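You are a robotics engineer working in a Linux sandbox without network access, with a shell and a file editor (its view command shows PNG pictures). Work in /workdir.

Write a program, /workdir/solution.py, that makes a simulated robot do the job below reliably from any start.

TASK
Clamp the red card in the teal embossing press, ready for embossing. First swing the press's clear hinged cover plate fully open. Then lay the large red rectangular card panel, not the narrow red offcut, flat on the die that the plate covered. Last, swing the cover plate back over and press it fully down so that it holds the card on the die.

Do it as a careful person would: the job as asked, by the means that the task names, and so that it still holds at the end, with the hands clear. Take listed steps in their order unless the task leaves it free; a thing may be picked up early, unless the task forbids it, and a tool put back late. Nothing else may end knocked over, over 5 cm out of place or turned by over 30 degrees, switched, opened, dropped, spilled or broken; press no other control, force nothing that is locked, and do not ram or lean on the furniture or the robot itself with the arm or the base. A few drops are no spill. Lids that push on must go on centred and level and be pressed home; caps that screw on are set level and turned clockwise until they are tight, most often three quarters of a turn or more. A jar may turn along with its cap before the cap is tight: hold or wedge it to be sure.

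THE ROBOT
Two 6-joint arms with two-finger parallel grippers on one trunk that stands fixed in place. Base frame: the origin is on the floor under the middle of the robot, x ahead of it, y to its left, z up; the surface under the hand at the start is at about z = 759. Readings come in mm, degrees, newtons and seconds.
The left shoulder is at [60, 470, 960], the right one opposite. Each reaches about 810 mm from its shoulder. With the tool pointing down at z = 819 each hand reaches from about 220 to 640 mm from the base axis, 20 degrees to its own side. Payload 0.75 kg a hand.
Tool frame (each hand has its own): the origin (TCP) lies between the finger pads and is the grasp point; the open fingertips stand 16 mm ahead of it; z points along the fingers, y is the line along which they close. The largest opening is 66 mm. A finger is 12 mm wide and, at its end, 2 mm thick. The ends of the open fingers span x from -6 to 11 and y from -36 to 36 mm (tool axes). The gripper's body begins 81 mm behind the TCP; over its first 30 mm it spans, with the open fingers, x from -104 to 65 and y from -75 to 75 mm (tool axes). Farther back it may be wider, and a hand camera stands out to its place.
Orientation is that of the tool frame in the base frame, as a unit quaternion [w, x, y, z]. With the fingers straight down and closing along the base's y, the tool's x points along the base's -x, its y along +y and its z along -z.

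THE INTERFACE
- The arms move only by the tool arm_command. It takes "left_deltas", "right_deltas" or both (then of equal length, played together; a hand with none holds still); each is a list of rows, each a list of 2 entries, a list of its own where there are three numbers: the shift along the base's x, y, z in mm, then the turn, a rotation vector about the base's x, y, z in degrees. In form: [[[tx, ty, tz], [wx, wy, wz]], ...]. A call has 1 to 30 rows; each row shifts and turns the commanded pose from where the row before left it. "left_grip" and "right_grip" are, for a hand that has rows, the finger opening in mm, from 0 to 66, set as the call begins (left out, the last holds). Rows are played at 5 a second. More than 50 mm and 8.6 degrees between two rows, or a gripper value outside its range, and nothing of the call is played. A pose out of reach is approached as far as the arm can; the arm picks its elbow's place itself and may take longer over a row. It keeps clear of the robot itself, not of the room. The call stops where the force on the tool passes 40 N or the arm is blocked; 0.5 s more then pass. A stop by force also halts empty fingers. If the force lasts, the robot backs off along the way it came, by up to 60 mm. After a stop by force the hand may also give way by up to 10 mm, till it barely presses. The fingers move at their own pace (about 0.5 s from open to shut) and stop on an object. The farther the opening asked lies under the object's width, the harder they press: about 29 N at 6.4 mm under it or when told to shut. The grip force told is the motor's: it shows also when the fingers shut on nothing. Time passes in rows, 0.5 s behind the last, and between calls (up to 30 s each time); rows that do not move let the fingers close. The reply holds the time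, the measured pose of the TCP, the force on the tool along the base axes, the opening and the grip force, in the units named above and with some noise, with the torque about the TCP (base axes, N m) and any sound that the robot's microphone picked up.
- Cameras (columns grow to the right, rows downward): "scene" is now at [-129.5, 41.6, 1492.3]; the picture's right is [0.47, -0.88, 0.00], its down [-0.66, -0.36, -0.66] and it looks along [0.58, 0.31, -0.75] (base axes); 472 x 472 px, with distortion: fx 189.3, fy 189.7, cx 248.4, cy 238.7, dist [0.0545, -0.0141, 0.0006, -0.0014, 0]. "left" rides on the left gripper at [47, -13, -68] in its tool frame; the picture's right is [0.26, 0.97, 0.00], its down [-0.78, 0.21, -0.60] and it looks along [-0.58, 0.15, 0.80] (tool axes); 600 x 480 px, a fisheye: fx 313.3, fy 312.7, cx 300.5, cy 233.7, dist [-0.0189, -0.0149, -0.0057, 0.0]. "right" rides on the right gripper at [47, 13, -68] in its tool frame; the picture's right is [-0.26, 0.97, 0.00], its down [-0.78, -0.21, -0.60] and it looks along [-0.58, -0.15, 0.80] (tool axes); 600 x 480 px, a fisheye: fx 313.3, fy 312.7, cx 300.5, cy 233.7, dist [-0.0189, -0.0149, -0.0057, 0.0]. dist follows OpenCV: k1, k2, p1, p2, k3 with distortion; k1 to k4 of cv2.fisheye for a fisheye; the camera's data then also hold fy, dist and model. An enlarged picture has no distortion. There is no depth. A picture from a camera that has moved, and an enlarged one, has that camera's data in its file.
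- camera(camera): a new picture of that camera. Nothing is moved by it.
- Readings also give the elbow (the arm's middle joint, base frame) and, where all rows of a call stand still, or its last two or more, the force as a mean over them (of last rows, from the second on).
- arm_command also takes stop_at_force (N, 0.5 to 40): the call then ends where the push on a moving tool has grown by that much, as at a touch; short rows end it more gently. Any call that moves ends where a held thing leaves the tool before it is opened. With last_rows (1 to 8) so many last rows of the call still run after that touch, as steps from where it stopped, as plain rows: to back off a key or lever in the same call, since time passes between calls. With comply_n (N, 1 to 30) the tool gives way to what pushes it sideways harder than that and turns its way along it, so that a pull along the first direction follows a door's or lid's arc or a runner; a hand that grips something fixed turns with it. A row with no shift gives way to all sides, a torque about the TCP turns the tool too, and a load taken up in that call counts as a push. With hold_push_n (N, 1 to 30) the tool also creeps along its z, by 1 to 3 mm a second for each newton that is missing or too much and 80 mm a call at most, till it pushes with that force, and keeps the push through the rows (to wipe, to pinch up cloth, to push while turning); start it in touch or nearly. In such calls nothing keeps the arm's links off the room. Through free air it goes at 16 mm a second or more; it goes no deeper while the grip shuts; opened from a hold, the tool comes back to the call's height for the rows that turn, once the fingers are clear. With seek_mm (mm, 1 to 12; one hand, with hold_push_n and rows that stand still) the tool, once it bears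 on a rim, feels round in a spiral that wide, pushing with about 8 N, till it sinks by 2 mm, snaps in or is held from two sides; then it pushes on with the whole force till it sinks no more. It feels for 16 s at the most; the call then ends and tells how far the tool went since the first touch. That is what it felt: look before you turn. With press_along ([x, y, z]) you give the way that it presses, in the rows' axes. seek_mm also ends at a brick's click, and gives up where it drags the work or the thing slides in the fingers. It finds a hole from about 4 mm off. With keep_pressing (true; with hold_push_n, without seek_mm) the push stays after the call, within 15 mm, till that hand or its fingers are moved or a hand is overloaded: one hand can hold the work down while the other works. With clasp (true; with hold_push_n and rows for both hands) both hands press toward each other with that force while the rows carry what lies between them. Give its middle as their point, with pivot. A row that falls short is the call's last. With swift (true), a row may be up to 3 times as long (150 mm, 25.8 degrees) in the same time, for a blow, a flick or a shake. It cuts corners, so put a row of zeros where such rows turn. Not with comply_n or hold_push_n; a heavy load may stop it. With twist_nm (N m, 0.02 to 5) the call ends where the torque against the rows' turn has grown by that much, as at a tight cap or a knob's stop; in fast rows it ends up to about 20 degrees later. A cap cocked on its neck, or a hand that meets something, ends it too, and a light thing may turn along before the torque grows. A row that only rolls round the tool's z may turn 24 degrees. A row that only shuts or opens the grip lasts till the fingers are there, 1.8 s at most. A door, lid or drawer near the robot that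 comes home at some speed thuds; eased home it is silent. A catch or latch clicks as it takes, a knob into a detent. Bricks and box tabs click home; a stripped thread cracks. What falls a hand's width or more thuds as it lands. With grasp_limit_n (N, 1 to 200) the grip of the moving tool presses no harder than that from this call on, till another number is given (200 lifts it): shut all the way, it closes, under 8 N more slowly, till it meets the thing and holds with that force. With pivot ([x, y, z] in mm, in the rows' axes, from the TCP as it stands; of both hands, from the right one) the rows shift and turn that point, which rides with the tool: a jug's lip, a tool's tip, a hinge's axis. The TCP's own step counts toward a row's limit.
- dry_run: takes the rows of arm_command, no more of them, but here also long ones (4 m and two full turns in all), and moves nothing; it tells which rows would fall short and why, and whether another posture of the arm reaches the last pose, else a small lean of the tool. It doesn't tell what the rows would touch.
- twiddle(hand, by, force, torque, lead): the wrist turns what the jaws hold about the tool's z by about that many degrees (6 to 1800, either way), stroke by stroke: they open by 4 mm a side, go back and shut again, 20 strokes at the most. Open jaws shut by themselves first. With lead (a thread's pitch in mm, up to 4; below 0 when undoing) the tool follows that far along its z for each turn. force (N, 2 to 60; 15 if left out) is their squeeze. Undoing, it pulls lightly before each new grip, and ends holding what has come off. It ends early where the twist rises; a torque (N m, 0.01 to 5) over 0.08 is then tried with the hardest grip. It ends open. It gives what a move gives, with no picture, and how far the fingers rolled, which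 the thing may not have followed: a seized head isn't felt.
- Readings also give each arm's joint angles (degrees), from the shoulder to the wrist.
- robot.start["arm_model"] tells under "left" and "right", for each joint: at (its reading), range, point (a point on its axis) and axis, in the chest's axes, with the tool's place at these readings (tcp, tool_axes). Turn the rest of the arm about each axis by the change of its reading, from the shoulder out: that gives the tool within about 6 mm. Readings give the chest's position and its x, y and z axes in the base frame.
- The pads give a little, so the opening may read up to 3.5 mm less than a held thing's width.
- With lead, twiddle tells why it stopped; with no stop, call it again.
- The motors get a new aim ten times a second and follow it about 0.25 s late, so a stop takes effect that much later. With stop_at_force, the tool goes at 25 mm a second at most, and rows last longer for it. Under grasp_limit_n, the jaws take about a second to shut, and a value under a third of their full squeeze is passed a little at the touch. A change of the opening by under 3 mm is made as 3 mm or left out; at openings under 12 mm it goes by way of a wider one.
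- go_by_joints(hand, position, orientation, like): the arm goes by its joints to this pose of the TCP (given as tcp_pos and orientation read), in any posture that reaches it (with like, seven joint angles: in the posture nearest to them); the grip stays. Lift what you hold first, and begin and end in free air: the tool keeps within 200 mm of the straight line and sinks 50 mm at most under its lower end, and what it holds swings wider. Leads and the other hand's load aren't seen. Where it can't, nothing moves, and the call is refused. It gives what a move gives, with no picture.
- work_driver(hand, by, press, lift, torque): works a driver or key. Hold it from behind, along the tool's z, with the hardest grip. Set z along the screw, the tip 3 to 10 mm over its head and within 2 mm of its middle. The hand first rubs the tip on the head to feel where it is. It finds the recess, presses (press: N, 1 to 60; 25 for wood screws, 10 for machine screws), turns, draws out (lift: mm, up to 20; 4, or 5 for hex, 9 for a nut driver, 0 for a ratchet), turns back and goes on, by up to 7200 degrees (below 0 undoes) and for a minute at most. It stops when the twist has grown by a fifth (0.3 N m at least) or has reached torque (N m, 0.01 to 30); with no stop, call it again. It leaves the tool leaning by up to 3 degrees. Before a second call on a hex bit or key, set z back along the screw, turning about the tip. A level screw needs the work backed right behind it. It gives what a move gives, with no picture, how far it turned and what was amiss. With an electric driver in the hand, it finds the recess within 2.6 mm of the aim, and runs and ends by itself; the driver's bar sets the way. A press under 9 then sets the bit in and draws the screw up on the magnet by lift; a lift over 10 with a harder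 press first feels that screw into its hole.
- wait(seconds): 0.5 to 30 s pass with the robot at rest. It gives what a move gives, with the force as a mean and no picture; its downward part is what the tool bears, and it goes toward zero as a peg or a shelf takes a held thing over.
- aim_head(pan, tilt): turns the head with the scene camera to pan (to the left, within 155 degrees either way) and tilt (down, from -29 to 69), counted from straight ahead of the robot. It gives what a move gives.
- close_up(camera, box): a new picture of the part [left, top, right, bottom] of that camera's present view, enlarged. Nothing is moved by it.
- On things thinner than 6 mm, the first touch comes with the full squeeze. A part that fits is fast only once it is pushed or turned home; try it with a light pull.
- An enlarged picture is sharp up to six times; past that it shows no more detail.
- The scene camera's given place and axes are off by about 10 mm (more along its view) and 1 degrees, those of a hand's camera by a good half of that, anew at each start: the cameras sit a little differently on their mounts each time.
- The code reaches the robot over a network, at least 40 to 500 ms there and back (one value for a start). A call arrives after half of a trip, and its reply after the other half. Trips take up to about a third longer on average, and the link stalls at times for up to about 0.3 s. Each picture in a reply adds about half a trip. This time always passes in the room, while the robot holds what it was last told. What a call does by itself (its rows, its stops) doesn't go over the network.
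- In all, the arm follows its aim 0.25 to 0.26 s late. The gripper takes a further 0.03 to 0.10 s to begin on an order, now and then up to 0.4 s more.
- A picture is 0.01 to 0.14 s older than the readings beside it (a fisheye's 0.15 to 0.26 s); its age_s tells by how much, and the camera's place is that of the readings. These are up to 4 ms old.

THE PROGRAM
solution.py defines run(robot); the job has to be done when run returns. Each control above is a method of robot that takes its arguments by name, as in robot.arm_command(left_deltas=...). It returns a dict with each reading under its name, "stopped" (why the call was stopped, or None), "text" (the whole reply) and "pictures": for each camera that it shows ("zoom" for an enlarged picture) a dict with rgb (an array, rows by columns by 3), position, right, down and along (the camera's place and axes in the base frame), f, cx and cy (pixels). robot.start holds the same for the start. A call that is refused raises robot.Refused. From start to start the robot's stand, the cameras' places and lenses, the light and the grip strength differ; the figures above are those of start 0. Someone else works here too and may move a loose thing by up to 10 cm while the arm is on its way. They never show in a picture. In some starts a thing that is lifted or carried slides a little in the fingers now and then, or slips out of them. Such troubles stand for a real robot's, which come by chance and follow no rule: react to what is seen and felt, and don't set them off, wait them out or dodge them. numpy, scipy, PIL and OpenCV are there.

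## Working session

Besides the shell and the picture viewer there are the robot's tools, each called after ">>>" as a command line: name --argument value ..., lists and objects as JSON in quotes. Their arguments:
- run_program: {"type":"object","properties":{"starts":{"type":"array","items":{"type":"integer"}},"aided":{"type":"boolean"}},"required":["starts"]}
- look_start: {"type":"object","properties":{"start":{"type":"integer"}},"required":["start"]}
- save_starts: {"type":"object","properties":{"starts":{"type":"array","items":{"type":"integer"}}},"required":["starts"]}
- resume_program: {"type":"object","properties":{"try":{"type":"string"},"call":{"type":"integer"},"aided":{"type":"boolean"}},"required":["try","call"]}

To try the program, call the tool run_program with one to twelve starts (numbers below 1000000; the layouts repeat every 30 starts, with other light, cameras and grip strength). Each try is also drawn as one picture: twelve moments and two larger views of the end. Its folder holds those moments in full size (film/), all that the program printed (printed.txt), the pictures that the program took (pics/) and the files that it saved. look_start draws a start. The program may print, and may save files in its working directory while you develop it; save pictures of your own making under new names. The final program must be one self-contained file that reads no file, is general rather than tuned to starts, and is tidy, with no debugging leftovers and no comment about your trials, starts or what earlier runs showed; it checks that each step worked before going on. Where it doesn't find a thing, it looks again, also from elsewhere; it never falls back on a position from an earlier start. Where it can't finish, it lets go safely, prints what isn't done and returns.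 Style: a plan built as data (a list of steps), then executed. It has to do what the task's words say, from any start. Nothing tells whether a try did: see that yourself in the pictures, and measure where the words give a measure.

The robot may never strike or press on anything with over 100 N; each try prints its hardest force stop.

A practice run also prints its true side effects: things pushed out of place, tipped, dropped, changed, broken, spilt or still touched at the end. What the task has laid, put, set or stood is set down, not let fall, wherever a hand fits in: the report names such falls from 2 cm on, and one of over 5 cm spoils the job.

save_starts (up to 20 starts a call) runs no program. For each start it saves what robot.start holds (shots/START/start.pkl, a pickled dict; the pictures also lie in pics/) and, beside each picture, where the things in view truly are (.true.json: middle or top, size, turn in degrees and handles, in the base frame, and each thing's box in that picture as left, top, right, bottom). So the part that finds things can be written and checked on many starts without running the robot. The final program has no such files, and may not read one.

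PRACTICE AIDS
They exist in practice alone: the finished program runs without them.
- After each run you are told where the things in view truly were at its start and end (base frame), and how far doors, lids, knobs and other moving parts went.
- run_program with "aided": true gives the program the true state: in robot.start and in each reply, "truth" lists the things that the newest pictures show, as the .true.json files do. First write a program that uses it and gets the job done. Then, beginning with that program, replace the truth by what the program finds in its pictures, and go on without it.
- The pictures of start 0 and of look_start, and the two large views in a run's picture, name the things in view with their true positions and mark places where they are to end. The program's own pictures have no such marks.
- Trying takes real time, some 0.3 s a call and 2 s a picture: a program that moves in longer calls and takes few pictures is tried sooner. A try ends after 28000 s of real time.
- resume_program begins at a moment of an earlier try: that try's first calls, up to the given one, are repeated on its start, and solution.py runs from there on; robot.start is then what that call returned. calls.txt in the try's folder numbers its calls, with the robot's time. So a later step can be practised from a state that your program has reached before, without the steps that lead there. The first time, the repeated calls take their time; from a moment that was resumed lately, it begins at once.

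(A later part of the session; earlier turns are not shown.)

```bash
cd /workdir && ls && wc -l src/*.py && cat build.sh && cat e9.py && cat src/f_job.py
```

```text
ba.py
base.py
build.sh
dev.py
e0.py
e1.py
e2.py
e3.py
e4.py
e5.py
e6.py
e7.py
e8.py
e9.py
fing.py
k2.py
kin.py
lag.py
lg.sh
lib.py
mont.py
pics
pm.py
refit.py
runs
shots
solution.py
src
start0
summ.py
t1.py
t2.py
t3.py
tab.py
viz.py
   68 src/a_geometry.py
  232 src/b_vision.py
   94 src/c_models.py
  189 src/d_robot.py
   87 src/e_find.py
  337 src/f_job.py
   55 src/z_dev.py
 1062 total
cat src/[a-y]_*.py src/z_dev.py $1 > solution.py
_reach = Job.reach_tab
def _rt(self, angle):
    _reach(self, angle); r = self.right.robot
    for name, d in (('down', [0, 0, -4]), ('back', [-4, 0, 0])):
        t = r.dry_run(right_deltas=[[d, [0, 0, 0]]] * 12)['text']
        log('MARGIN', angle, name, [l[:70] for l in t.split('\n') if 'short' in l])
Job.reach_tab = _rt
_run = run
def run(robot): _run(Spy(robot))


# ---------------------------------------------------------------- poses of the hands

HEAD_AIMS = ((15, 52), (0, 55), (30, 50), (15, 40))
PARK = {"left": Pose(vec(300, 560, 1050), hand_axes(80, 90, 0)),
        "right": Pose(vec(300, -380, 1020), hand_axes(0, 90, 0))}
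READY = {"left": Pose(vec(310, 480, 1020), hand_axes(-62, 10, -90)),
         "right": Pose(vec(280, -260, 1020), hand_axes(20, 30, 135))}
READY_JOINTS = {"left": (-40, -10, 0, 150, -90, -90, 100), "right": (75, -10, 0, 140, 80, -60, 100)}
STEEP_JOINTS = (45, 20, 0, 80, 0, 40, 0)

PRESS_FORCE = 16.0                      # newtons on the shut cover
CAGE = 26.0                             # the opening that holds the tab loosely
PINCH = vec(-47, 33, 0)                 # where the fingertips meet on the card
FAR_CORNER = vec(CARD_HALF[0], -CARD_HALF[1], 0)


def lower_tip_at(point, axes, opening, side):
    """The tool's pose that puts the tip of the finger on this side at the point."""
    return Pose(point - axes @ vec(TIP_X, side * opening / 2, TIP_Z), axes)


def tab_hold(angle):
    """The right hand, in the press's frame, with the tab between its fingers.

    Near the bed only the lower fingertip fits under the tab's corner, and the hand comes from above
    and from the side to clear the desk and the robot. Higher up it goes deeper and lines up with the hinge.
    """
    tip = vec(np.interp(angle, (6, 12, 28), (-101.2, -99, -86)), np.interp(angle, (12, 40), (27.3, 36)),
              np.interp(angle, (12, 25, 60, 108), (-6, -12, -12, -9)))
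    ahead = hand_axes(np.interp(angle, (10, 40, 70), (45, 15, 0)), np.interp(angle, (30, 90), (30, 35)), 0)[:, 2]
    sideways = unit(np.cross(cover_at(min(angle, 100)).R[:, 2], ahead))
    axes = np.column_stack([sideways, np.cross(ahead, sideways), ahead])
    return lower_tip_at(cover_at(angle)(tip), axes, CAGE, -1)


def on_press(card):
    """Whether a card, given in the press's frame, lies on its bed."""
    return np.all(np.abs(card.p) < (*BED[1][:2], 12))


def apart(card, other):
    """How far the card's corners have gone between two poses."""
    return np.linalg.norm(card_corners(card) - card_corners(other), axis=1).max()


def backed(pose, distance, up=0.0):
    """The pose drawn back, level, from where the fingers point, and raised."""
    return pose.shifted(-distance * unit(pose.R[:, 2] * [1, 1, 0]) + [0, 0, up])


def tipped_card(height):
    """The card, in the press's frame, tipped so that the hand clears the desk; its far corner is at this height."""
    return level_pose([0, 0, 0]).turned(16 * vec(0.8, 0.6, 0), FAR_CORNER).shifted([0, 0, height])


# ---------------------------------------------------------------- the job

class Job:
    """What is known of the work, and the actions that carry it on."""

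    def __init__(self, robot):
        self.left, self.right, self.head = Hand(robot, "left"), Hand(robot, "right"), Head(robot)
        self.ready = self.surveyed = self.slid = self.pressed = False
        self.press = None               # the press's pose
        self.angle = 0.0                # its cover's angle
        self.loose = None               # the card's pose where it was last seen off the press
        self.held = None                # its pose in the left hand's frame, while it is there
        self.laid = None                # its pose in the press's frame, while it lies there

    @property
    def is_open(self):
        return self.angle > OPEN_ANGLE - 3

    @property
    def is_shut(self):
        return self.angle < 3

    @property
    def is_seated(self):
        """Whether the card lies on the die, inside the low frame round it.

        A card that touches the frame may rest on its lip, unless it was slid there under pressure.
        """
        room = DIE_HALF + (0.5 if self.slid else -0.5)
        return self.laid is not None and np.all(np.abs(card_corners(self.laid)[:, :2]) < room)

    # ---- looking

    def search(self, finder, what):
        """Looks with the head, turning it until the thing is found."""
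        for pan, tilt in HEAD_AIMS:
            self.head.aim(pan, tilt)
            found = finder(self.head)
            if found is not None:
                return found
        raise Trouble(f"{what} is not to be seen")

    def see_card_near(self, guess, spread, gain=1):
        view = self.head.zoom(card_corners(guess, 40))
        view.layers[RED] *= gain
        seen, match = fit(view, card_outline, guess, guess.p, spread, search=45)
        return seen if match > 0.75 else None

    def see_held_card(self):
        """Measures where the card sits in the hand; tells whether it is there."""
        seen = self.see_card_near(self.left.pose @ self.held, (10, 10, 1.5, 1, 1, 6))
        self.held = seen and self.left.pose.inverse() @ seen
        return seen is not None

    def see_laid_card(self, guess, gain=1):
        seen = self.see_card_near(self.press @ level_pose(guess.p * [1, 1, 0], guess.yaw), LEVEL, gain)
        return seen and self.press.inverse() @ seen

    def survey(self):
        """Finds the press, how its cover stands and where the card is."""
        self.press, self.angle = self.search(partial(find_press, last=self.press), "the press")
        if self.laid and self.angle < 45:
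            faint = self.see_laid_card(self.laid, gain=4)
            if faint and apart(faint, self.laid) > 2:
                self.laid, self.slid = faint, False
        elif not (self.held and self.see_held_card()):
            card = self.search(find_card, "the card")
            local = self.press.inverse() @ card
            if on_press(local):
                self.laid = self.see_laid_card(local) or local
            else:
                self.loose, self.laid = card, None
        self.surveyed = True

    def locate_by_press(self, hand, angle, spread, search):
        view = hand.look()
        if not self.laid:
            view.hide(view.red(), 3)
        return hand.locate(view, partial(press_outline, angle=angle, card=self.laid), self.press, spread, search)

    # ---- actions

    def get_ready(self):
        for hand in (self.right, self.left):
            park = PARK[hand.side]
            for yaw in (0, -30, 30, -60):
                hand.move(park.turned([0, 0, yaw], park.p), grip=66)
                if hand.calibrate_camera():
                    break
            hand.swing(READY[hand.side], READY_JOINTS[hand.side])
        self.ready = True

    def stand_back(self):
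        """Draws the hands out of the work and out of the head's view; a held card stays held."""
        for hand in (self.right, self.left):
            if hand.off(READY[hand.side])[0] > 60:
                out = 0 if hand is self.left and self.held else 45
                hand.move(backed(hand.pose, out, 3), backed(hand.pose, out, max(40, 990 - hand.pose.p[2])), step=15)
                hand.swing(READY[hand.side], READY_JOINTS[hand.side])

    def reach_tab(self, angle):
        hand, hold = self.right, self.press @ tab_hold(angle)
        if angle:
            way = ((40, 10, 60, OFF, 20),)
        else:
            way = ((34, 45, 60, OFF, 30), (22, 14, CAGE, OFF, 15), (13, 0, CAGE, NEARLY, 15))
        hand.find_bearings(backed(hold, 45, 70 if angle else 100), partial(self.locate_by_press, hand, angle), 60)
        for distance, up, opening, spread, search in way:
            hand.settle(backed(hold, distance, up), within=(3 if angle else 1.5) + up / 6, grip=opening)
            if not self.locate_by_press(hand, angle, spread, search):
                raise Trouble("the right hand does not see the press")
        hand.settle(hold, step=5, within=3 if angle else 1.5)
        hand.grip(CAGE)

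    def swing_cover(self, angles, looks=(), step=6.0):
        for angle in angles:
            self.right.move(self.press @ tab_hold(angle), step=step)
            if angle in looks:
                self.locate_by_press(self.right, angle, NEARLY, 15)

    def open_cover(self):
        hand, self.pressed = self.right, False
        self.reach_tab(0)
        self.swing_cover((6, 12, *range(20, 109, 8), 112))
        hand.move(backed(hand.pose, 45), grip=40, step=10)
        hand.move(backed(hand.pose, 0, 70), READY["right"])

    def take_card(self):
        hand, card = self.left, self.loose
        if card.p[2] < DESK_Z + 60:
            raise Trouble("the card lies too low for a finger to get under it")
        yaw = np.clip(-62 - card.yaw, -75, -50)
        pinch, vantage = (lower_tip_at(PINCH, hand_axes(yaw, pitch, -90), 0, 1) for pitch in (0, 25))

        def locate(spread, search):
            return hand.locate(hand.look(), card_outline, card, spread, search)

        hand.correct(hand.read.shifted(0.7 * self.right.shift_error))       # most of that error is the head's
        hand.find_bearings(backed(card @ vantage, 50, 105), locate, 66)
        for up, spread, search in ((48, OFF, 40), (32, NEARLY, 15)):
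            hand.settle(backed(card @ pinch, 35, up), within=up / 8, grip=44)
            if not locate(spread, search):
                raise Trouble("the left hand does not see the card where it was")
        hand.settle(backed(card @ pinch, 30), within=2.5)
        locate((0.5, 0.5, 4, 1, 1, 0.5), 0)
        seen = self.see_card_near(card, LEVEL)
        if not seen or apart(seen, card) > 3:
            raise Trouble("the card has been moved")
        hand.settle(card @ pinch, step=8)
        hand.grip(0)
        self.held = hand.pose.inverse() @ card
        hand.move(backed(card @ pinch, 0, 30), step=10)
        seen, match = fit(hand.look(), card_outline, hand.pose @ pinch.inverse(), hand.pose.p, (1, 1, 4, 4, 4, 1), 15)
        self.held = hand.pose.inverse() @ seen if match > 0.7 else pinch.inverse()

    def lay_card(self):
        hand = self.left

        def holding(height):
            return self.press @ tipped_card(height) @ self.held.inverse()

        hand.move(holding(60).shifted([0, 120, 10]), holding(50))
        for height, spread, search in ((50, OFF, 40), (15, NEARLY, 15), (2, NEARLY, 0)):
            hand.settle(holding(height), within=1.5 + height / 6, step=10)
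            self.locate_by_press(hand, OPEN_ANGLE, spread, search)
            if not self.see_held_card():
                raise Trouble("the card is not in the hand")
        hand.settle(holding(0), within=2)
        self.release_card()

    def release_card(self):
        """Lowers the card's edge on one finger and draws that finger out, so steeply that the card stays behind."""
        hand, seat, opening = self.left, vec(TIP_X, 0, TIP_Z - 20), 30
        rim, self.held, self.slid = self.held.inverse()(seat) * [1, 1, 0], None, False
        yaw = np.degrees(np.arctan2(*(self.press.R.T @ hand.pose.R)[1::-1, 2]))

        def under_rim(height, axes):
            return self.press @ Pose(rim + [0, 0, height] - axes @ (seat + [0, opening / 2, 0]), axes)

        steep = under_rim(19, hand_axes(-44, 48, -90))
        hand.grip(opening)
        hand.move(backed(under_rim(24, hand_axes((yaw - 44) / 2, 32, -90)), 1), step=5)
        hand.settle(backed(steep, 2), within=2.5, step=5)
        for distance in (12, 32):
            hand.move(backed(steep, distance), step=5)
        hand.move(backed(hand.pose, 15, 40), Pose(backed(hand.pose, 30, 130).p, hand_axes(-50, 15, -90)), READY["left"])

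    def seat_card(self):
        """Slides the card to the middle of the die, with two fingertips pressed on it."""
        hand, axes = self.left, hand_axes(-48, 65, 0)
        touch = Pose(vec(-15, 15, 1) - axes @ vec(8, 0, TIP_Z), axes)
        over = self.press @ level_pose(self.laid.p) @ touch
        hand.swing(backed(over, 40, 170), STEEP_JOINTS)
        hand.find_bearings(backed(over, 0, 70), partial(self.locate_by_press, hand, OPEN_ANGLE), 44)
        hand.move(backed(over, 0, 35), backed(over, 0, 12), step=12)
        believed = self.press @ self.laid
        card, match = fit(hand.look(), card_outline, believed, believed.p, (10, 10, 2, 1, 1, 5), search=60)
        if match < 0.7:
            raise Trouble("the card has been moved")
        hand.push(3, rest=12)
        way = self.press @ level_pose([*card.p[:2], self.press.p[2]], card.yaw).inverse()
        hand.push(3, way @ hand.pose, step=2, degrees=1, rest=3)
        self.slid = True
        hand.move(backed(hand.pose, 0, 70), step=15)
        self.stand_back()

    def close_cover(self):
        hand = self.right
        self.reach_tab(OPEN_ANGLE)
        self.swing_cover((*range(100, 19, -8), 12), looks=(52, 28))
        self.swing_cover((8, 4, 0), step=0.8)
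        hand.move(backed(hand.pose, 20), step=5)
        hand.move(backed(hand.pose, 10, 30), backed(hand.pose, 30, 100), READY["right"])

    def press_cover(self):
        hand = self.right
        on_plate = self.press @ lower_tip_at(vec(-70, 36, PLATE[1][2] + 2), hand_axes(45, 38, 90), 0, -1)
        hand.move(backed(on_plate, 60, 100), backed(on_plate, 50, 45), grip=40)
        self.locate_by_press(hand, 0, OFF, 30)
        hand.move(backed(on_plate, 0, 25), grip=0)
        hand.move(backed(on_plate, 0, 5), step=8)
        hand.push(PRESS_FORCE, rest=15)
        self.pressed = hand.force[2] > PRESS_FORCE / 2 and hand.off(on_plate)[0] < 15
        hand.move(backed(hand.pose, 0, 70), step=15)
        hand.move(backed(hand.pose, 30, 80), READY["right"])

    def let_go(self):
        """Puts a card that is still held back where it came from, and takes the hands away."""
        if self.held:
            hand, place = self.left, self.loose @ self.held.inverse()
            hand.move(backed(hand.pose, 0, 40), backed(place, 0, 50))
            hand.settle(backed(place, 0, 2), within=3, step=8)
            hand.grip(44)
            self.held = None
        self.stand_back()


@dataclass
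class Step:
    name: str
    act: Callable
    done: Callable
    tries: int = 4


PLAN = [
    Step("get the hands ready", Job.get_ready, lambda job: job.ready),
    Step("see how things stand", Job.stand_back, lambda job: job.surveyed, tries=10),
    Step("swing the cover plate open", Job.open_cover, lambda job: job.is_open or job.is_seated),
    Step("take the card", Job.take_card, lambda job: job.held or job.laid),
    Step("lay the card on the die", Job.lay_card, lambda job: job.laid),
    Step("seat the card in the die's frame", Job.seat_card, lambda job: job.is_seated),
    Step("swing the cover plate back", Job.close_cover, lambda job: job.is_seated and job.angle < 45),
    Step("press the cover plate down", Job.press_cover, lambda job: job.pressed and job.is_shut),
]


def attempt(robot, name, *actions):
    try:
        for action in actions:
            action()
    except (Trouble, robot.Refused) as trouble:
        print(f"{name}: {trouble}")
        return False
    return True


def run(robot):
    """Carries out the first step that is not done, looks at the result, and so on to the plan's end."""
    job, tries = Job(robot), Counter()
    while left_to_do := [step for step in PLAN if not step.done(job)]:
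        step = left_to_do[0]
        if tries[step.name] == step.tries:
            attempt(robot, "let go", job.let_go)
            print("Not done:", "; ".join(step.name for step in left_to_do))
            return
        tries[step.name] += 1
        job.surveyed = False
        attempt(robot, step.name, partial(step.act, job), job.survey)
    print("The card is clamped on the die.")
```

```bash
cd /workdir && cat src/d_robot.py src/e_find.py
```

```text
# ---------------------------------------------------------------- the robot

# How far a pose may be off in a fit: mm along, and degrees about, the base's axes.
FAR_OFF, OFF, NEARLY = (20, 20, 14, 3, 3, 3), (6, 6, 6, 2, 2, 2), (3, 3, 3, 1, 1, 1)
LEVEL = (10, 10, 0.1, 0.1, 0.1, 6)


class Trouble(Exception):
    """A step did not go as it should."""


class Hand:
    """One arm. Poses are true ones: the motors' readings, corrected by what the hand's camera last saw."""

    STILL = [[0, 0, 0], [0, 0, 0]]

    def __init__(self, robot, side):
        self.robot, self.side = robot, side
        self.model = robot.start["arm_model"][side]
        self.chest = Pose(vec(*robot.start["chest position"]), np.array(robot.start["chest axes"], float).T)
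        self.mount = level_pose([0, 0, 0])          # the tool as the camera sees it, from the tool as read
        self.shift_error, self.turn_error = np.zeros(3), np.eye(3)
        self.way = np.zeros(7)                      # in which direction each joint last went
        self.take(robot.start)

    def take(self, reply):
        w, x, y, z = reply[f"{self.side}_orientation"]
        self.read = Pose(vec(*reply[f"{self.side}_tcp_pos"]), Rotation.from_quat([x, y, z, w]).as_matrix())
        self.joints = vec(*reply[f"{self.side}_joint angles"])
        self.force = vec(*reply[f"{self.side}_wrist_force"])
        self.opening = reply[f"{self.side}_opening"]
        return reply

    @property
    def pose(self):
        return Pose(self.read.p + self.shift_error, self.turn_error @ self.read.R)

    def as_read(self, pose):
        return Pose(pose.p - self.shift_error, self.turn_error.T @ pose.R)

    def correct(self, true_pose):
        self.shift_error, self.turn_error = true_pose.p - self.read.p, true_pose.R @ self.read.R.T

    def jacobian(self, joints):
        """How the tool shifts and turns for one degree of each joint."""
        link, lines = self.chest, []
        for at, point, axis, angle in zip(self.model["at"], self.model["point"], self.model["axis"], joints):
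            lines.append((link(point), link.R @ axis))
            link = link @ level_pose([0, 0, 0]).turned(vec(*axis) * (angle - at), vec(*point))
        tcp = link(self.model["tcp"])
        return np.array([[*np.radians(np.cross(axis, tcp - point)), *axis] for point, axis in lines]).T

    def slack(self):
        """How many degrees each joint's aim travels before the joint turns back; the shoulder's grows with reach."""
        reach = np.linalg.norm((self.read.p - self.chest(self.model["point"][1]))[:2])
        return vec(0.3, 0.0037 * reach, 0, 0.8, 0.3, 0.5, 0.35)

    def rows_through(self, poses, step, degrees):
        """Rows through the poses, with a row that takes up the slack wherever joints turn back."""
        rows, last, joints = [], self.read, self.joints
        for pose in map(self.as_read, poses):
            leg = np.concatenate([pose.p - last.p, rotvec_of(pose.R @ last.R.T)])
            count = int(np.ceil(max(np.linalg.norm(leg[:3]) / step, np.linalg.norm(leg[3:]) / degrees, 1e-6)))
            for _ in range(count):
                jacobian = self.jacobian(joints)
                travel = np.linalg.lstsq(jacobian, leg, rcond=1e-4)[0]
                way = np.where(np.abs(travel) > 0.15, np.sign(travel), self.way)
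                if np.any(way != self.way):
                    rows.append(jacobian @ (self.slack() * (way - self.way) / 2))
                rows.append(leg / count)
                joints, self.way = joints + travel / count, way
            last = pose
        return [row.reshape(2, 3).tolist() for row in rows]

    def play(self, rows, grip=None, **options):
        if grip is not None:
            options[f"{self.side}_grip"] = float(grip)
        for first in range(0, len(rows), 30):
            reply = self.take(self.robot.arm_command(**{f"{self.side}_deltas": rows[first:first + 30]}, **options))
            if reply["stopped"]:
                raise Trouble(f"the {self.side} hand was stopped: {reply['stopped']}")

    def move(self, *poses, step=30.0, degrees=7.0, rest=1, **options):
        self.play(self.rows_through(poses, step, degrees) + [self.STILL] * rest, **options)

    def swing(self, pose, joints):
        """Goes to the pose in the posture that is nearest to these joint angles."""
        pose, before = self.as_read(pose), self.joints
        x, y, z, w = Rotation.from_matrix(pose.R).as_quat().tolist()
        reply = self.take(self.robot.go_by_joints(hand=self.side, position=pose.p.tolist(),
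                                                  orientation=[w, x, y, z], like=list(joints)))
        self.way = np.clip(self.joints - before, -1, 1)
        if reply["stopped"]:
            raise Trouble(f"the {self.side} hand was stopped: {reply['stopped']}")

    def grip(self, opening):
        self.move(rest=3, grip=opening)

    def push(self, newtons, *poses, **options):
        """Presses downward with this force, and keeps it on the way through the poses."""
        self.move(*poses, hold_push_n=newtons, press_along=[0, 0, -1], **options)

    def off(self, goal):
        return np.linalg.norm(self.pose.p - goal.p), np.linalg.norm(rotvec_of(self.pose.R @ goal.R.T))

    def settle(self, goal, within=1.5, tries=6, **options):
        """Goes to the goal and takes up what the soft joints leave over."""
        for _ in range(tries):
            if max(self.off(goal)) < within:
                return
            self.move(goal, **options)
        if max(self.off(goal)) > within + 5:
            raise Trouble(f"the {self.side} hand does not get to its place")

    def picture(self):
        """A picture from the hand, with the camera where it is believed to be truly."""
        self.move()
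        view = View(self.robot.camera(camera=self.side)["pictures"][self.side])
        view.camera = self.pose @ self.mount.inverse() @ self.read.inverse() @ view.camera
        return view

    def look(self):
        view = self.picture()
        return view.hide(finger_mask(view, self.pose, self.opening), 6)

    def calibrate_camera(self):
        """Finds from the fingers in the picture how the camera sits on its mount."""
        view = self.picture()
        seen, match = fit(view, partial(finger_outline, opening=self.opening), self.pose, view.camera.p,
                          (9, 9, 9, 0.6, 0.6, 0.6), search=70)
        if match > 0.92:
            self.mount = self.mount @ self.pose.inverse() @ seen
        return match > 0.92

    def locate(self, view, outline_from, thing, spread, search):
        """Corrects the hand's pose by a thing whose pose is known; tells whether the thing was seen."""
        seen, match = fit(view, outline_from, thing, self.pose.p, spread, search)
        if match > 0.7:
            self.correct(thing @ seen.inverse() @ self.pose)
        return match > 0.7

    def find_bearings(self, vantage, locate, opening):
        """Looks from the vantage, or from round it, until a look bears out where the hand is believed to be."""
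        for shift in ((0, 0, 0), (30, 0, 20), (0, 35, 20), (0, -35, 20), (-25, 0, 40)):
            for _ in range(3):
                self.settle(vantage.shifted(shift), within=15, grip=opening)
                believed = self.pose
                if not locate(FAR_OFF, 85):
                    break
                if self.off(believed)[0] < 12:
                    return
        raise Trouble(f"the {self.side} hand does not see its work")


class Head:
    """The scene camera. Its pose is corrected by the press, which stands level on the desk."""

    def __init__(self, robot):
        self.robot = robot
        self.correction = level_pose([0, 0, 0])
        self.aimed = self.whole = None

    def aim(self, pan, tilt):
        if (pan, tilt) != self.aimed:
            self.robot.aim_head(pan=pan, tilt=tilt)
            self.aimed = pan, tilt

    def corrected(self, picture):
        view = View(picture)
        view.camera = self.correction @ view.camera
        return view

    def look(self):
        self.whole = self.corrected(self.robot.camera(camera="scene")["pictures"]["scene"])
        return self.whole

    def correct(self, correction):
        self.correction = correction @ self.correction
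        self.whole.camera = correction @ self.whole.camera

    def zoom(self, points):
        """An enlarged picture that shows all these points."""
        pixels = self.whole.project(points)
        half = np.clip(np.ptp(pixels, axis=0).max() / 2 + 4, self.whole.size[0] / 12, self.whole.size.min() / 2)
        middle = np.clip((pixels.min(axis=0) + pixels.max(axis=0)) / 2, half, self.whole.size - half)
        box = [int(v) for v in (*(middle - half), *(middle + half))]
        return self.corrected(self.robot.close_up(camera="scene", box=box)["pictures"]["zoom"])


# ---------------------------------------------------------------- finding the press and the card

def corners_of(box):
    return np.array(list(itertools.product(*zip(*box))), float)


def blobs(mask, least):
    """The pixels of each patch of the mask, the largest first."""
    count, labels, stats, _ = cv2.connectedComponentsWithStats(mask.astype(np.uint8))
    order = sorted(range(1, count), key=lambda i: -stats[i, cv2.CC_STAT_AREA])
    return [np.argwhere(labels == i)[:, ::-1] for i in order if stats[i, cv2.CC_STAT_AREA] >= least]


def bounding_rectangle(points):
    """The long and the short side of the least rectangle round the points, and the long side's yaw."""
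    _, sides, yaw = cv2.minAreaRect(points[:, :2].astype(np.float32))
    return max(sides), min(sides), (yaw + 90 * (sides[0] < sides[1]) + 90) % 180 - 90


def rough_press(view):
    """The press's pose from the near end of the picture's largest teal patch, or None."""
    teal = cv2.morphologyEx(view.teal().astype(np.uint8), cv2.MORPH_OPEN, np.ones((2, 2)))
    patches = blobs(cv2.morphologyEx(teal, cv2.MORPH_CLOSE, np.ones((11, 11))), 300)
    if not patches:
        return None
    points = view.on_level(patches[0], DESK_Z + 20)
    pose = level_pose([0, 0, DESK_Z + DIE_HEIGHT], bounding_rectangle(points)[2])
    ahead, aside, _ = pose.inverse()(points).T
    middle = np.mean(np.percentile(aside[ahead < ahead.min() + 80], [1, 99]))
    return Pose(pose([ahead.min() - BASE[0][0], middle, 0]), pose.R)


def cover_angle(view, press):
    """The cover's angle, near one of the two places where it rests, from its dark tab; or None."""
    def score(angle):
        outline = tab_outline(press.inverse()(view.camera.p), angle)
        pixels, _, across = in_picture(view, outline, press)
        contrast = view.values(DARK, pixels + 1.5 * across) - view.values(DARK, pixels - 1.5 * across)
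        return np.mean(np.tanh(contrast / 0.1))

    angle = max([*np.arange(-2, 20, 0.5), *np.arange(OPEN_ANGLE - 10, OPEN_ANGLE + 4, 0.5)], key=score)
    return float(angle) if score(angle) > 0.4 else None


def find_press(head, last):
    """The press's pose and its cover's angle, or None; the head's camera is corrected by the press."""
    rough = rough_press(head.look())
    for guess in filter(None, (last, rough)):
        view = head.zoom(guess(corners_of(((-125, -115, -40), (100, 105, 10)))).tolist()
                         + guess(cover_at(OPEN_ANGLE)(corners_of(grown(TAB, 10)))).tolist())
        view.hide(view.red(), 2)
        seen, match = max((fit(view, partial(press_outline, angle=angle), guess, guess.p, (20, 20, 15, 1, 1, 5), 60)
                           for angle in (0, OPEN_ANGLE)), key=lambda found: found[1])
        angle = cover_angle(view, seen)
        if match > 0.65 and angle is not None:
            press = level_pose(view.on_level(view.project(seen.p), DESK_Z + DIE_HEIGHT)[0], seen.yaw)
            head.correct(press @ seen.inverse())
            return press, angle
    return None


def rough_cards(view):
    """Poses of the red patches that have the card's shape and, at a height near the desk's, its size."""
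    for pixels in blobs(view.red(), 150):
        length, width, yaw = bounding_rectangle(view.on_level(pixels, DESK_Z))
        eye = view.camera.p[2]
        height = eye - (eye - DESK_Z) * np.sqrt(4 * CARD_HALF.prod() / (length * width))
        if 1.1 < length / width < 1.55 and -50 < height - DESK_Z < 220:
            middle = view.on_level(pixels, height).mean(axis=0)
            if 200 < middle[0] < 580 and abs(middle[1]) < 620:
                yield level_pose(middle, yaw)


def card_corners(card, margin=0):
    return card(corners_of(grown(CARD, vec(margin, margin, 0))))


def find_card(head):
    """The pose of the card where it lies level, or None."""
    for guess in rough_cards(head.look()):
        view = head.zoom(card_corners(guess, 30))
        card, match = fit(view, card_outline, guess, guess.p, (40, 40, 40, 0.3, 0.3, 5), search=20)
        if match > 0.85:
            return level_pose(card.p, card.yaw)
    return None
```

```bash
cd /workdir && cat src/a_geometry.py src/b_vision.py src/c_models.py src/z_dev.py; cat summ.py lg.sh e0.py
```

```text
import itertools
from collections import Counter
from dataclasses import dataclass
from functools import partial
from typing import Callable

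import cv2
import numpy as np
from scipy.spatial.transform import Rotation


# ---------------------------------------------------------------- geometry (mm, degrees)

def vec(*values):
    return np.array(values, float)


def unit(v):
    v = np.asarray(v, float)
    return v / np.maximum(np.linalg.norm(v, axis=-1, keepdims=True), 1e-9)


def turn(rotvec):
    return Rotation.from_rotvec(np.radians(rotvec)).as_matrix()


def rotvec_of(matrix):
    return np.degrees(Rotation.from_matrix(matrix).as_rotvec())


@dataclass
class Pose:
    p: np.ndarray
    R: np.ndarray

    def __matmul__(self, other):
        return Pose(self.p + self.R @ other.p, self.R @ other.R)

    def __call__(self, points):
        return np.asarray(points, float) @ self.R.T + self.p

    def inverse(self):
        return Pose(-self.R.T @ self.p, self.R.T)

    def shifted(self, shift):
        return Pose(self.p + shift, self.R)

    def turned(self, rotvec, pivot):
        rotation = turn(rotvec)
        return Pose(pivot + rotation @ (self.p - pivot), rotation @ self.R)

    @property
    def yaw(self):
        return np.degrees(np.arctan2(self.R[1, 0], self.R[0, 0]))

    @property
    def tilt(self):
        return np.degrees(np.arccos(np.clip(self.R[2, 2], -1, 1)))


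def level_pose(position, yaw=0.0):
    return Pose(np.array(position, float), turn([0, 0, yaw]))


def hand_axes(yaw, pitch, roll):
    """Fingers pointing along yaw and pitch (down); with roll 0 they close sideways."""
    level = np.array([[0, 0, 1], [0, 1, 0], [-1, 0, 0]], float)
    return turn([0, 0, yaw]) @ turn([0, pitch, 0]) @ level @ turn([0, 0, roll])


# ---------------------------------------------------------------- pictures and outline fitting

DARK, LIGHT, RED, TEAL = range(4)


class View:
    """A picture with its camera; its colours are balanced so that the desk is white."""

    def __init__(self, picture):
        u, _, vt = np.linalg.svd(np.column_stack([picture[k] for k in ("right", "down", "along")]))
        self.camera = Pose(np.array(picture["position"], float), u @ vt)
        self.focal = vec(picture["f"], picture.get("fy", picture["f"]))
        self.centre = vec(picture["cx"], picture["cy"])
        self.fisheye = picture.get("model") == "fisheye"
        self.dist = np.zeros(5)
        self.dist[:len(picture.get("dist", []))] = picture.get("dist", [])
        self.size = vec(*picture["rgb"].shape[1::-1])
        self.hidden = np.zeros(picture["rgb"].shape[:2], bool)
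        rgb = picture["rgb"].astype(np.float32)
        lowest = rgb.min(axis=2)
        white = np.median(rgb[lowest >= np.percentile(lowest, 85)], axis=0)
        self.rgb = cv2.GaussianBlur(rgb / np.maximum(white, 1), (0, 0), 0.7)
        light, red = self.rgb.mean(axis=2), self.rgb[..., 0] - self.rgb[..., 1]
        self.layers = [-light, light, 1.5 * red, -2.5 * red]

    def red(self):
        return self.rgb[..., 0] > 1.5 * self.rgb[..., 1:].max(axis=2) + 0.03

    def teal(self):
        red, green, blue = self.rgb.transpose(2, 0, 1)
        return (np.minimum(green, blue) > 1.25 * red + 0.02) & (blue < 1.45 * green)

    def hide(self, mask, margin):
        self.hidden |= cv2.dilate(mask.astype(np.uint8), np.ones((2 * margin + 1,) * 2, np.uint8)) > 0
        return self

    def project(self, points):
        x, y, z = self.camera.inverse()(np.atleast_2d(points)).T
        k = self.dist
        if self.fisheye:
            radius = np.maximum(np.hypot(x, y), 1e-9)
            a = np.minimum(np.arctan2(radius, z), 1.3)
            scale = a * (1 + k[0] * a ** 2 + k[1] * a ** 4 + k[2] * a ** 6 + k[3] * a ** 8) / radius
            x, y = x * scale, y * scale
        else:
            x, y = x / np.maximum(z, 1), y / np.maximum(z, 1)
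            r2 = np.minimum(x * x + y * y, 3)
            scale = 1 + k[0] * r2 + k[1] * r2 ** 2 + k[4] * r2 ** 3
            x, y = (x * scale + 2 * k[2] * x * y + k[3] * (r2 + 2 * x * x),
                    y * scale + k[2] * (r2 + 2 * y * y) + 2 * k[3] * x * y)
        return np.column_stack([x, y]) * self.focal + self.centre

    def on_level(self, pixels, height):
        """The points at the given height that these pixels show."""
        pixels = np.asarray(pixels, float).reshape(-1, 1, 2)
        matrix = np.array([[self.focal[0], 0, self.centre[0]], [0, self.focal[1], self.centre[1]], [0, 0, 1]])
        if self.fisheye:
            flat = cv2.fisheye.undistortPoints(pixels, matrix, self.dist[:4])
        else:
            flat = cv2.undistortPoints(pixels, matrix, self.dist)
        rays = np.column_stack([flat.reshape(-1, 2), np.ones(len(pixels))]) @ self.camera.R.T
        return self.camera.p + rays * ((height - self.camera.p[2]) / rays[:, 2:])

    def shows(self, points):
        pixels = self.project(points)
        inside = np.all((pixels > 5) & (pixels < self.size - 6), axis=1)
        if self.fisheye:
            inside &= np.linalg.norm(pixels - self.centre, axis=1) < 290
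        columns, rows = np.clip(pixels, 0, self.size - 1).astype(int).T
        return inside & ~self.hidden[rows, columns]

    def values(self, layer, pixels):
        grid = pixels.reshape(len(pixels), -1, 2).astype(np.float32)
        found = cv2.remap(self.layers[layer], grid, None, cv2.INTER_LINEAR, borderMode=cv2.BORDER_REPLICATE)
        return found.reshape(pixels.shape[:-1])


@dataclass
class Outline:
    """Points on a thing's edges: the edge's direction, its inner side and what that side looks like."""
    points: np.ndarray
    along: np.ndarray
    inward: np.ndarray
    layer: np.ndarray

    def __getitem__(self, keep):
        return Outline(self.points[keep], self.along[keep], self.inward[keep], self.layer[keep])

    def __add__(self, other):
        return Outline(*(np.concatenate([a, b]) for a, b in zip(vars(self).values(), vars(other).values())))

    def __len__(self):
        return len(self.points)


def joined(outlines):
    return sum(outlines[1:], outlines[0])


def edge(start, end, inward, layer, step=3.0):
    start, end = np.array(start, float), np.array(end, float)
    count = max(2, int(np.linalg.norm(end - start) / step))
    points = start + np.outer((np.arange(count) + 0.5) / count, end - start)
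    return Outline(points, np.tile(unit(end - start), (count, 1)), np.tile(unit(inward), (count, 1)),
                   np.full(count, layer))


def rectangle(half_x, half_y, height, layer, step=3.0):
    corners = [vec(sx * half_x, sy * half_y, height) for sx, sy in ((-1, -1), (1, -1), (1, 1), (-1, 1))]
    return joined([edge(a, b, np.cross([0, 0, 1], b - a), layer, step)
                   for a, b in zip(corners, corners[1:] + corners[:1])])


def box_silhouette(box, eye, layer, step=3.0, radius=0.0):
    """The edges that bound a box, rounded by radius, as seen from eye."""
    low, high = np.array(box[0], float) + radius, np.array(box[1], float) - radius
    edges = []
    for axis, side_a, side_b in itertools.product(range(3), (-1, 1), (-1, 1)):
        a, b = (axis + 1) % 3, (axis + 2) % 3
        start = low.copy()
        start[a], start[b] = (high if side_a > 0 else low)[a], (high if side_b > 0 else low)[b]
        if (side_a * (eye[a] - start[a]) > 0) == (side_b * (eye[b] - start[b]) > 0):
            continue
        end = start.copy()
        end[axis] = high[axis]
        inward = unit(np.cross(end - start, eye - start))
        inward *= np.sign(inward @ ((low + high) / 2 - start))
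        edges.append(edge(start - radius * inward, end - radius * inward, inward, layer, step))
    return joined(edges)


def behind_box(points, eye, box):
    """Which points the box hides from eye."""
    rays = points - eye
    rays[np.abs(rays) < 1e-6] = 1e-6
    first, second = (np.array(box[0]) - eye) / rays, (np.array(box[1]) - eye) / rays
    enter, leave = np.minimum(first, second).max(axis=1), np.maximum(first, second).min(axis=1)
    return (enter < leave) & (enter < 1) & (leave > 0)


def in_picture(view, outline, pose):
    """The outline's pixels, and there the picture's directions along it and into the thing."""
    pixels = view.project(pose(outline.points))
    along = unit(view.project(pose(outline.points + outline.along)) - pixels)
    across = along[:, ::-1] * [1, -1]
    inward = view.project(pose(outline.points + outline.inward)) - pixels
    return pixels, along, across * np.where(np.sum(across * inward, axis=1) < 0, -1, 1)[:, None]


def find_edges(view, outline, pose, reach):
    """For each outline point the nearest clear edge across it: its pixel, normal and contrast."""
    pixels, along, across = in_picture(view, outline, pose)
    steps = np.arange(-reach - 1.5, reach + 1.6, 0.5)
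    grid = (pixels[:, None, None] + across[:, None, None] * steps[None, :, None, None]
            + along[:, None, None] * vec(-2, -1, 0, 1, 2)[None, None, :, None])
    profile = np.zeros(grid.shape[:2])
    for layer in np.unique(outline.layer):
        rows = outline.layer == layer
        profile[rows] = view.values(layer, grid[rows]).mean(axis=2)
    rise, steps = profile[:, 4:] - profile[:, :-4], steps[2:-2]
    middle = rise[:, 1:-1]
    peaks = np.where((middle >= rise[:, :-2]) & (middle >= rise[:, 2:]), middle, 0)
    best = np.argmax(peaks * np.exp(-0.5 * (steps[1:-1] / reach) ** 2), axis=1)
    rows = np.arange(len(best))
    before, top, after = (rise[rows, best + i] for i in range(3))
    offset = steps[best + 1] + np.clip(0.25 * (before - after) / np.minimum(before - 2 * top + after, -1e-6), -.5, .5)
    return pixels + across * offset[:, None], across, peaks[rows, best]


def coarse_matches(view, outline, poses, reach):
    """The outline's pixels in each pose, shifted to where they match best; the best match comes first."""
    pixels, _, across = in_picture(view, outline, poses[0])
    shifts = np.array(list(itertools.product(np.arange(-reach, reach + 1, 3), repeat=2)), int)
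    width, height = view.size.astype(int)
    slopes = np.zeros((len(view.layers), height, width, 2), np.float32)
    for layer in np.unique(outline.layer):
        slopes[layer] = np.dstack(np.gradient(cv2.GaussianBlur(view.layers[layer], (0, 0), 2.0))[::-1])
    matches = []
    for pose in poses:
        shape = view.project(pose(outline.points))
        shape += pixels.mean(axis=0) - shape.mean(axis=0)
        at = np.clip(np.rint(shape).astype(int) + shifts[:, None], 0, [width - 1, height - 1])
        rise = np.einsum("spi,pi->sp", slopes[outline.layer, at[..., 1], at[..., 0]], across)
        scores = np.tanh(rise / 0.02).mean(axis=1) - 0.02 * np.sum(shifts ** 2, axis=1) / reach ** 2
        matches.append((scores.max(), shape + shifts[scores.argmax()]))
    return [shape for _, shape in sorted(matches, key=lambda match: -match[0])]


def fit(view, outline_from, guess, pivot, spread, search=0):
    """Fits a thing's outline to a picture; returns its pose and the share of the outline that matches.

    outline_from gives the outline as seen from a place in the thing's frame. spread holds how far
    the guess may be off: shifts along, and turns about, the base's axes through pivot. search is
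    how many pixels from the guess the thing is looked for.
    """
    def posed(x):
        return guess.turned(x[3:] * spread[3:], pivot).shifted(x[:3] * spread[:3])

    def visible(x):
        outline = outline_from(posed(x).inverse()(view.camera.p))
        return outline[view.shows(posed(x)(outline.points))]

    def solve(x, outline, pixels, normals, weights, slack):
        def misfit(y):
            return np.sum((view.project(posed(y)(outline.points)) - pixels) * normals, axis=1)
        for _ in range(4):
            miss = misfit(x)
            slope = np.column_stack([(misfit(x + 1e-3 * e) - miss) / 1e-3 for e in np.eye(6)])
            w = weights / (1 + (miss / slack) ** 2) ** 2
            x = x - np.linalg.solve(slope.T @ (slope * w[:, None]) + np.eye(6), slope.T @ (w * miss) + x)
        return x, misfit(x)

    def refined(x):
        for reach in (8, 6, 5, 4, 3, 3):
            outline = visible(x)
            if len(outline) < 20:
                return guess, 0.0
            pixels, normals, contrast = find_edges(view, outline, posed(x), reach)
            x, miss = solve(x, outline, pixels, normals, np.clip(contrast / 0.1, 0, 1) ** 2, reach / 2)
        return posed(x), float(np.mean((np.abs(miss) < 1.5) & (contrast > 0.015)))

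    spread, beginnings = np.array(spread, float), [np.zeros(6)]
    sparse = visible(beginnings[0])
    if search and len(sparse) >= 20:
        sparse = sparse[::1 + len(sparse) // 150]
        poses = [guess] + [posed(x) for x in np.random.default_rng(0).normal(size=(60, 6))]
        normals = in_picture(view, sparse, guess)[2]
        beginnings += [solve(beginnings[0], sparse, pixels, normals, np.full(len(sparse), 0.1), 1e3)[0]
                       for pixels in coarse_matches(view, sparse, poses, search)[:6]]
    return max(map(refined, beginnings), key=lambda found: found[1])


# ---------------------------------------------------------------- shapes of the things

DESK_Z = 759.0
DIE_HEIGHT = 40.0                       # above the desk

# The press, from the middle of the die's top: x toward the rollers, y away from the hinge.
DIE_HALF = vec(72, 56)
BASE = ((-103, -91, -35), (353, 91, -13.7))
BED = ((-95.6, -66, -10.7), (95.6, 66, -3))
HOUSING = ((78, -98, -40), (175, 98, 73))
RACK = ((-137, 65, -15), (120, 75, -4))
TAB = ((-106.2, 20.3, 0.8), (-86.7, 60.2, 4.6))
PLATE = ((-88, -64, 0), (88, 64, 3))
HINGE = vec(0, -64, 3)
OPEN_ANGLE = 108.0

CARD_HALF = vec(66.5, 51)
CARD = ((*-CARD_HALF, 0), (*CARD_HALF, 0))
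TIP_X, TIP_Z = 3.2, 16.0                # middle of a fingertip in the tool frame


def cover_at(angle):
    """The cover's pose in the press's frame."""
    return level_pose([0, 0, 0]).turned([angle, 0, 0], HINGE)


def grown(box, margin):
    return vec(*box[0]) - margin, vec(*box[1]) + margin


def moved(outline, pose):
    return Outline(pose(outline.points), outline.along @ pose.R.T, outline.inward @ pose.R.T, outline.layer)


def tab_outline(eye, angle):
    cover = cover_at(angle)
    return moved(box_silhouette(TAB, cover.inverse()(eye), DARK, 1.5, radius=0.5), cover)


def card_outline(eye):
    return rectangle(*CARD_HALF, 0, RED, 3)


def press_outline(eye, angle, card=None):
    """The press's plain edges with the cover at about this angle, and those of a card that lies on it.

    The tab's edges count only where the cover is at rest, the card's only where the cover is up.
    """
    def uncovered(outline, pose, box):
        return outline[~behind_box(pose.inverse()(outline.points), pose.inverse()(eye), box)]

    base = box_silhouette(BASE, eye, TEAL, 4, radius=6)
    base = base[(base.points[:, 0] < 70) & ~behind_box(base.points, eye, grown(BED, 3))]
    ends = box_silhouette(BED, eye, RED, 3, radius=1) + rectangle(80, 63, -0.5, DARK, 4)
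    outline = base + ends[np.abs(ends.along[:, 1]) > 0.5] + rectangle(*DIE_HALF, 0, LIGHT, 4)
    if card:
        outline = uncovered(outline, card, grown(CARD, 2))
    if card and angle:
        outline += moved(card_outline(eye), card.shifted([0, 0, 0.5]))
    at_rest = angle in (0, OPEN_ANGLE)
    for part in (TAB, PLATE) if angle else (TAB,):
        outline = uncovered(outline, cover_at(angle), grown(part, 1.5 if at_rest else 5))
    if at_rest:
        outline += tab_outline(eye, angle)
    return outline[~behind_box(outline.points, eye, HOUSING) & ~behind_box(outline.points, eye, RACK)]


def finger_lines(opening, side):
    """A fingertip's corners, and the directions in which the finger's edges run back from them."""
    y = side * opening / 2
    return ((vec(-1.7, y, TIP_Z), vec(-0.36, side * 0.1, -1)),
            (vec(8.1, y + side * 2.1, TIP_Z), vec(0.2, side * 0.42, -1)))


def finger_outline(eye, opening):
    edges = []
    for side in (-1, 1):
        (inner, back), (outer, flank) = finger_lines(opening, side)
        edges += [edge(inner + [1.2, 0, 0], inner + [8.6, 0, 0], [0, 0, -1], DARK, 0.8),
                  edge(inner + 2 * back, inner + 50 * back, [1, side, 0], DARK, 2),
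                  edge(outer + 2 * flank, outer + 28 * flank, [-1, 0, -1], DARK, 1.5)]
    return joined(edges)


def finger_mask(view, tool, opening):
    """The part of a hand's picture that its fingers fill."""
    mask = np.zeros(view.rgb.shape[:2], np.uint8)
    for side in (-1, 1):
        points = [corner + length * direction * [1, spread, 1] for corner, direction in finger_lines(opening, side)
                  for length in range(0, 76, 5) for spread in (1, 1.8)]
        cv2.fillConvexPoly(mask, cv2.convexHull(np.rint(view.project(tool(points))).astype(np.int32)), 1)
    return mask


# ---- development only
import pickle, time
LOG = []
import builtins
def log(*a):
    with open('log.txt', 'a') as fh: builtins.print(*a, file=fh)
def print(*a): log(*a); builtins.print(*a)
np.set_printoptions(precision=1, suppress=True, linewidth=200)
class Spy:
    def __init__(s, robot): s._r = robot; s.start = robot.start; s.Refused = robot.Refused; s.n = 0; s.truth = {}; pickle.dump((0, 'start', {}, {k: v for k, v in robot.start.items() if k != 'pictures'}), open('calls.pkl', 'wb'))
    def __getattr__(s, name):
        f = getattr(s._r, name)
        def g(**kw):
            r = f(**kw); s.n += 1
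            with open('calls.pkl', 'ab') as fh: pickle.dump((s.n, name, kw, {k: v for k, v in r.items() if k != 'pictures'}), fh)
            if 'truth' in r:
                T = r['truth']; T = T.get('things', T) if isinstance(T, dict) else T
                for t in T: s.truth[t['name']] = t
            if name in ('arm_command', 'go_by_joints'):
                for side in ('left', 'right'):
                    if side + '_deltas' in kw or kw.get('hand') == side:
                        d = np.array(kw.get(side + '_deltas', [[[0, 0, 0]] * 2])).sum(0)
                        log(f'  #{s.n} t{r["time_s"]} {side[0]} d', np.round(d[0], 1), 'p', r[side + '_tcp_pos'], 'F', r[side + '_wrist_force'], 'op', r[side + '_opening'], 'q', np.round(r[side + '_joint angles']).astype(int)[[0,1,3,4,5,6]], r['stopped'] or '', [l for l in r['text'].split('\n') if 'sound' in l or 'short' in l or 'heard' in l or 'click' in l or 'thud' in l or 'slip' in l] or '')
            elif name in ('camera', 'close_up') and 'truth' in r:
                c = s.truth.get('press cover plate', {}); k = s.truth.get('card panel', {}); b = s.truth.get('press bed', {})
                log(f'  #{s.n} {name} {kw["camera"]} cover', c.get('now'), 'bed', b.get('now'), 'card', k.get('centre'), k.get('yaw'), k.get('tilt'))
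            return r
        return g
_fit = fit
def fit(view, outline_from, guess, pivot, spread, search=0.0):
    t = time.process_time(); P, q = _fit(view, outline_from, guess, pivot, spread, search)
    log('    fit%02d' % (len(LOG) + 1), getattr(outline_from, 'func', outline_from).__name__, '%.2f' % q, 'shift', np.round(P(guess.inverse()(pivot)) - pivot, 1), 'turn', np.round(rotvec_of(P.R @ guess.R.T), 1), 'at', np.round(P.p, 1), '%.1fs' % (time.process_time() - t))
    ol = outline_from(P.inverse()(view.camera.p)); ol = ol[view.shows(P(ol.points))]
    a = (255 * np.clip(view.rgb / 1.15, 0, 1) ** .7).astype(np.uint8)
    if len(ol):
        px, n, c = find_edges(view, ol, P, 3); u0 = view.project(P(ol.points))
        for u, k in zip(u0, (np.linalg.norm(px - u0, axis=1) < 1.5) & (c > .015)): cv2.circle(a, tuple(np.rint(u).astype(int).tolist()), 1, (255, 255, 0) if k else (255, 0, 255), -1)
    pickle.dump(dict(rgb=view.rgb.astype(np.float16), cam=(view.camera.p, view.camera.R), v={k: getattr(view, k) for k in ('focal', 'centre', 'fisheye', 'dist', 'size', 'hidden')}, fn=getattr(outline_from, 'func', outline_from).__name__, kw={k: (x.p, x.R) if isinstance(x, Pose) else x for k, x in getattr(outline_from, 'keywords', {}).items()}, guess=(guess.p, guess.R), pivot=pivot, spread=spread, search=search, got=(P.p, P.R, q)), open('fit%02d.pkl' % (len(LOG) + 1), 'wb'))
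    LOG.append(0); cv2.imwrite('fit%02d.jpg' % len(LOG), a[..., ::-1])
    return P, q

_move = Hand.move
def _mv(self, *poses, **kw):
    _move(self, *poses, **kw)
    if poses: log('      miss', self.pose.p - poses[-1].p, rotvec_of(self.pose.R @ poses[-1].R.T))
Hand.move = _mv
_survey = Job.survey
def _sv(self):
    _survey(self); f = lambda P: None if P is None else (np.round(P.p, 1).tolist(), round(float(P.yaw), 1))
    log('SURVEY angle', self.angle, 'loose', f(self.loose), 'held', self.held is not None, 'laid', f(self.laid), 'pressed', self.pressed)
Job.survey = _sv
_attempt = attempt
def attempt(robot, name, *a): log('STEP', name); return _attempt(robot, name, *a)
import sys,glob,re
for d in sorted(glob.glob(f'runs/{sys.argv[1]}*'),key=lambda s:(s[:8],int(s.split('start')[1]))):
    L=open(d+'/log.txt').read().split('\n')
    steps=''.join({'get':'G','see':'S','swing the cover plate o':'O','take':'T','lay':'L','seat':'N','swing the cover plate b':'C','press':'P','let':'X'}[next(k for k in('get','see','swing the cover plate o','take','lay','seat','swing the cover plate b','press','let') if l[5:].startswith(k))] for l in L if l.startswith('STEP'))
    laid=[re.search(r'laid (.*) pressed',l).group(1) for l in L if l.startswith('SURVEY') and 'laid None' not in l]
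    fits=[(float(l.split()[2]),l.split()[0],l.split()[1][:5]) for l in L if l.strip().startswith('fit')]
    F=max([(sum(float(x)**2 for x in m.group(1).split(','))**.5,l.split()[0]) for l in L if (m:=re.search(r' F \[(.*?)\]',l))] or [(0,'')])
    notes=[l.strip()[:5]+l[l.index('] ',l.index(' q '))+1:][:110] for l in L if ' q [' in l and l[l.index(']',l.index(' q '))+1:].strip()]
    print(d[5:],steps,'laid',laid[:1],laid[-1:],'F%.0f%s'%F,'low',[f for f in fits if f[0]<.8][:6],notes[:3])
    for l in open(d+'/printed.txt').read().split('\n'):
        if l and 'is clamped' not in l: print('     ',l[:200])
sed -n "${2:-1},${3:-999}p" runs/$1/log.txt | grep -v "d \[0 0 0\]" | grep -v " camera " | sed 's/ op [0-9.]* q/ q/; s/  */ /g' | awk '/^ miss/{printf "%s",$0;next}{printf "\n%s",$0}' | cut -c1-${4:-190}; echo
_run = run
def run(robot): _run(Spy(robot))
```

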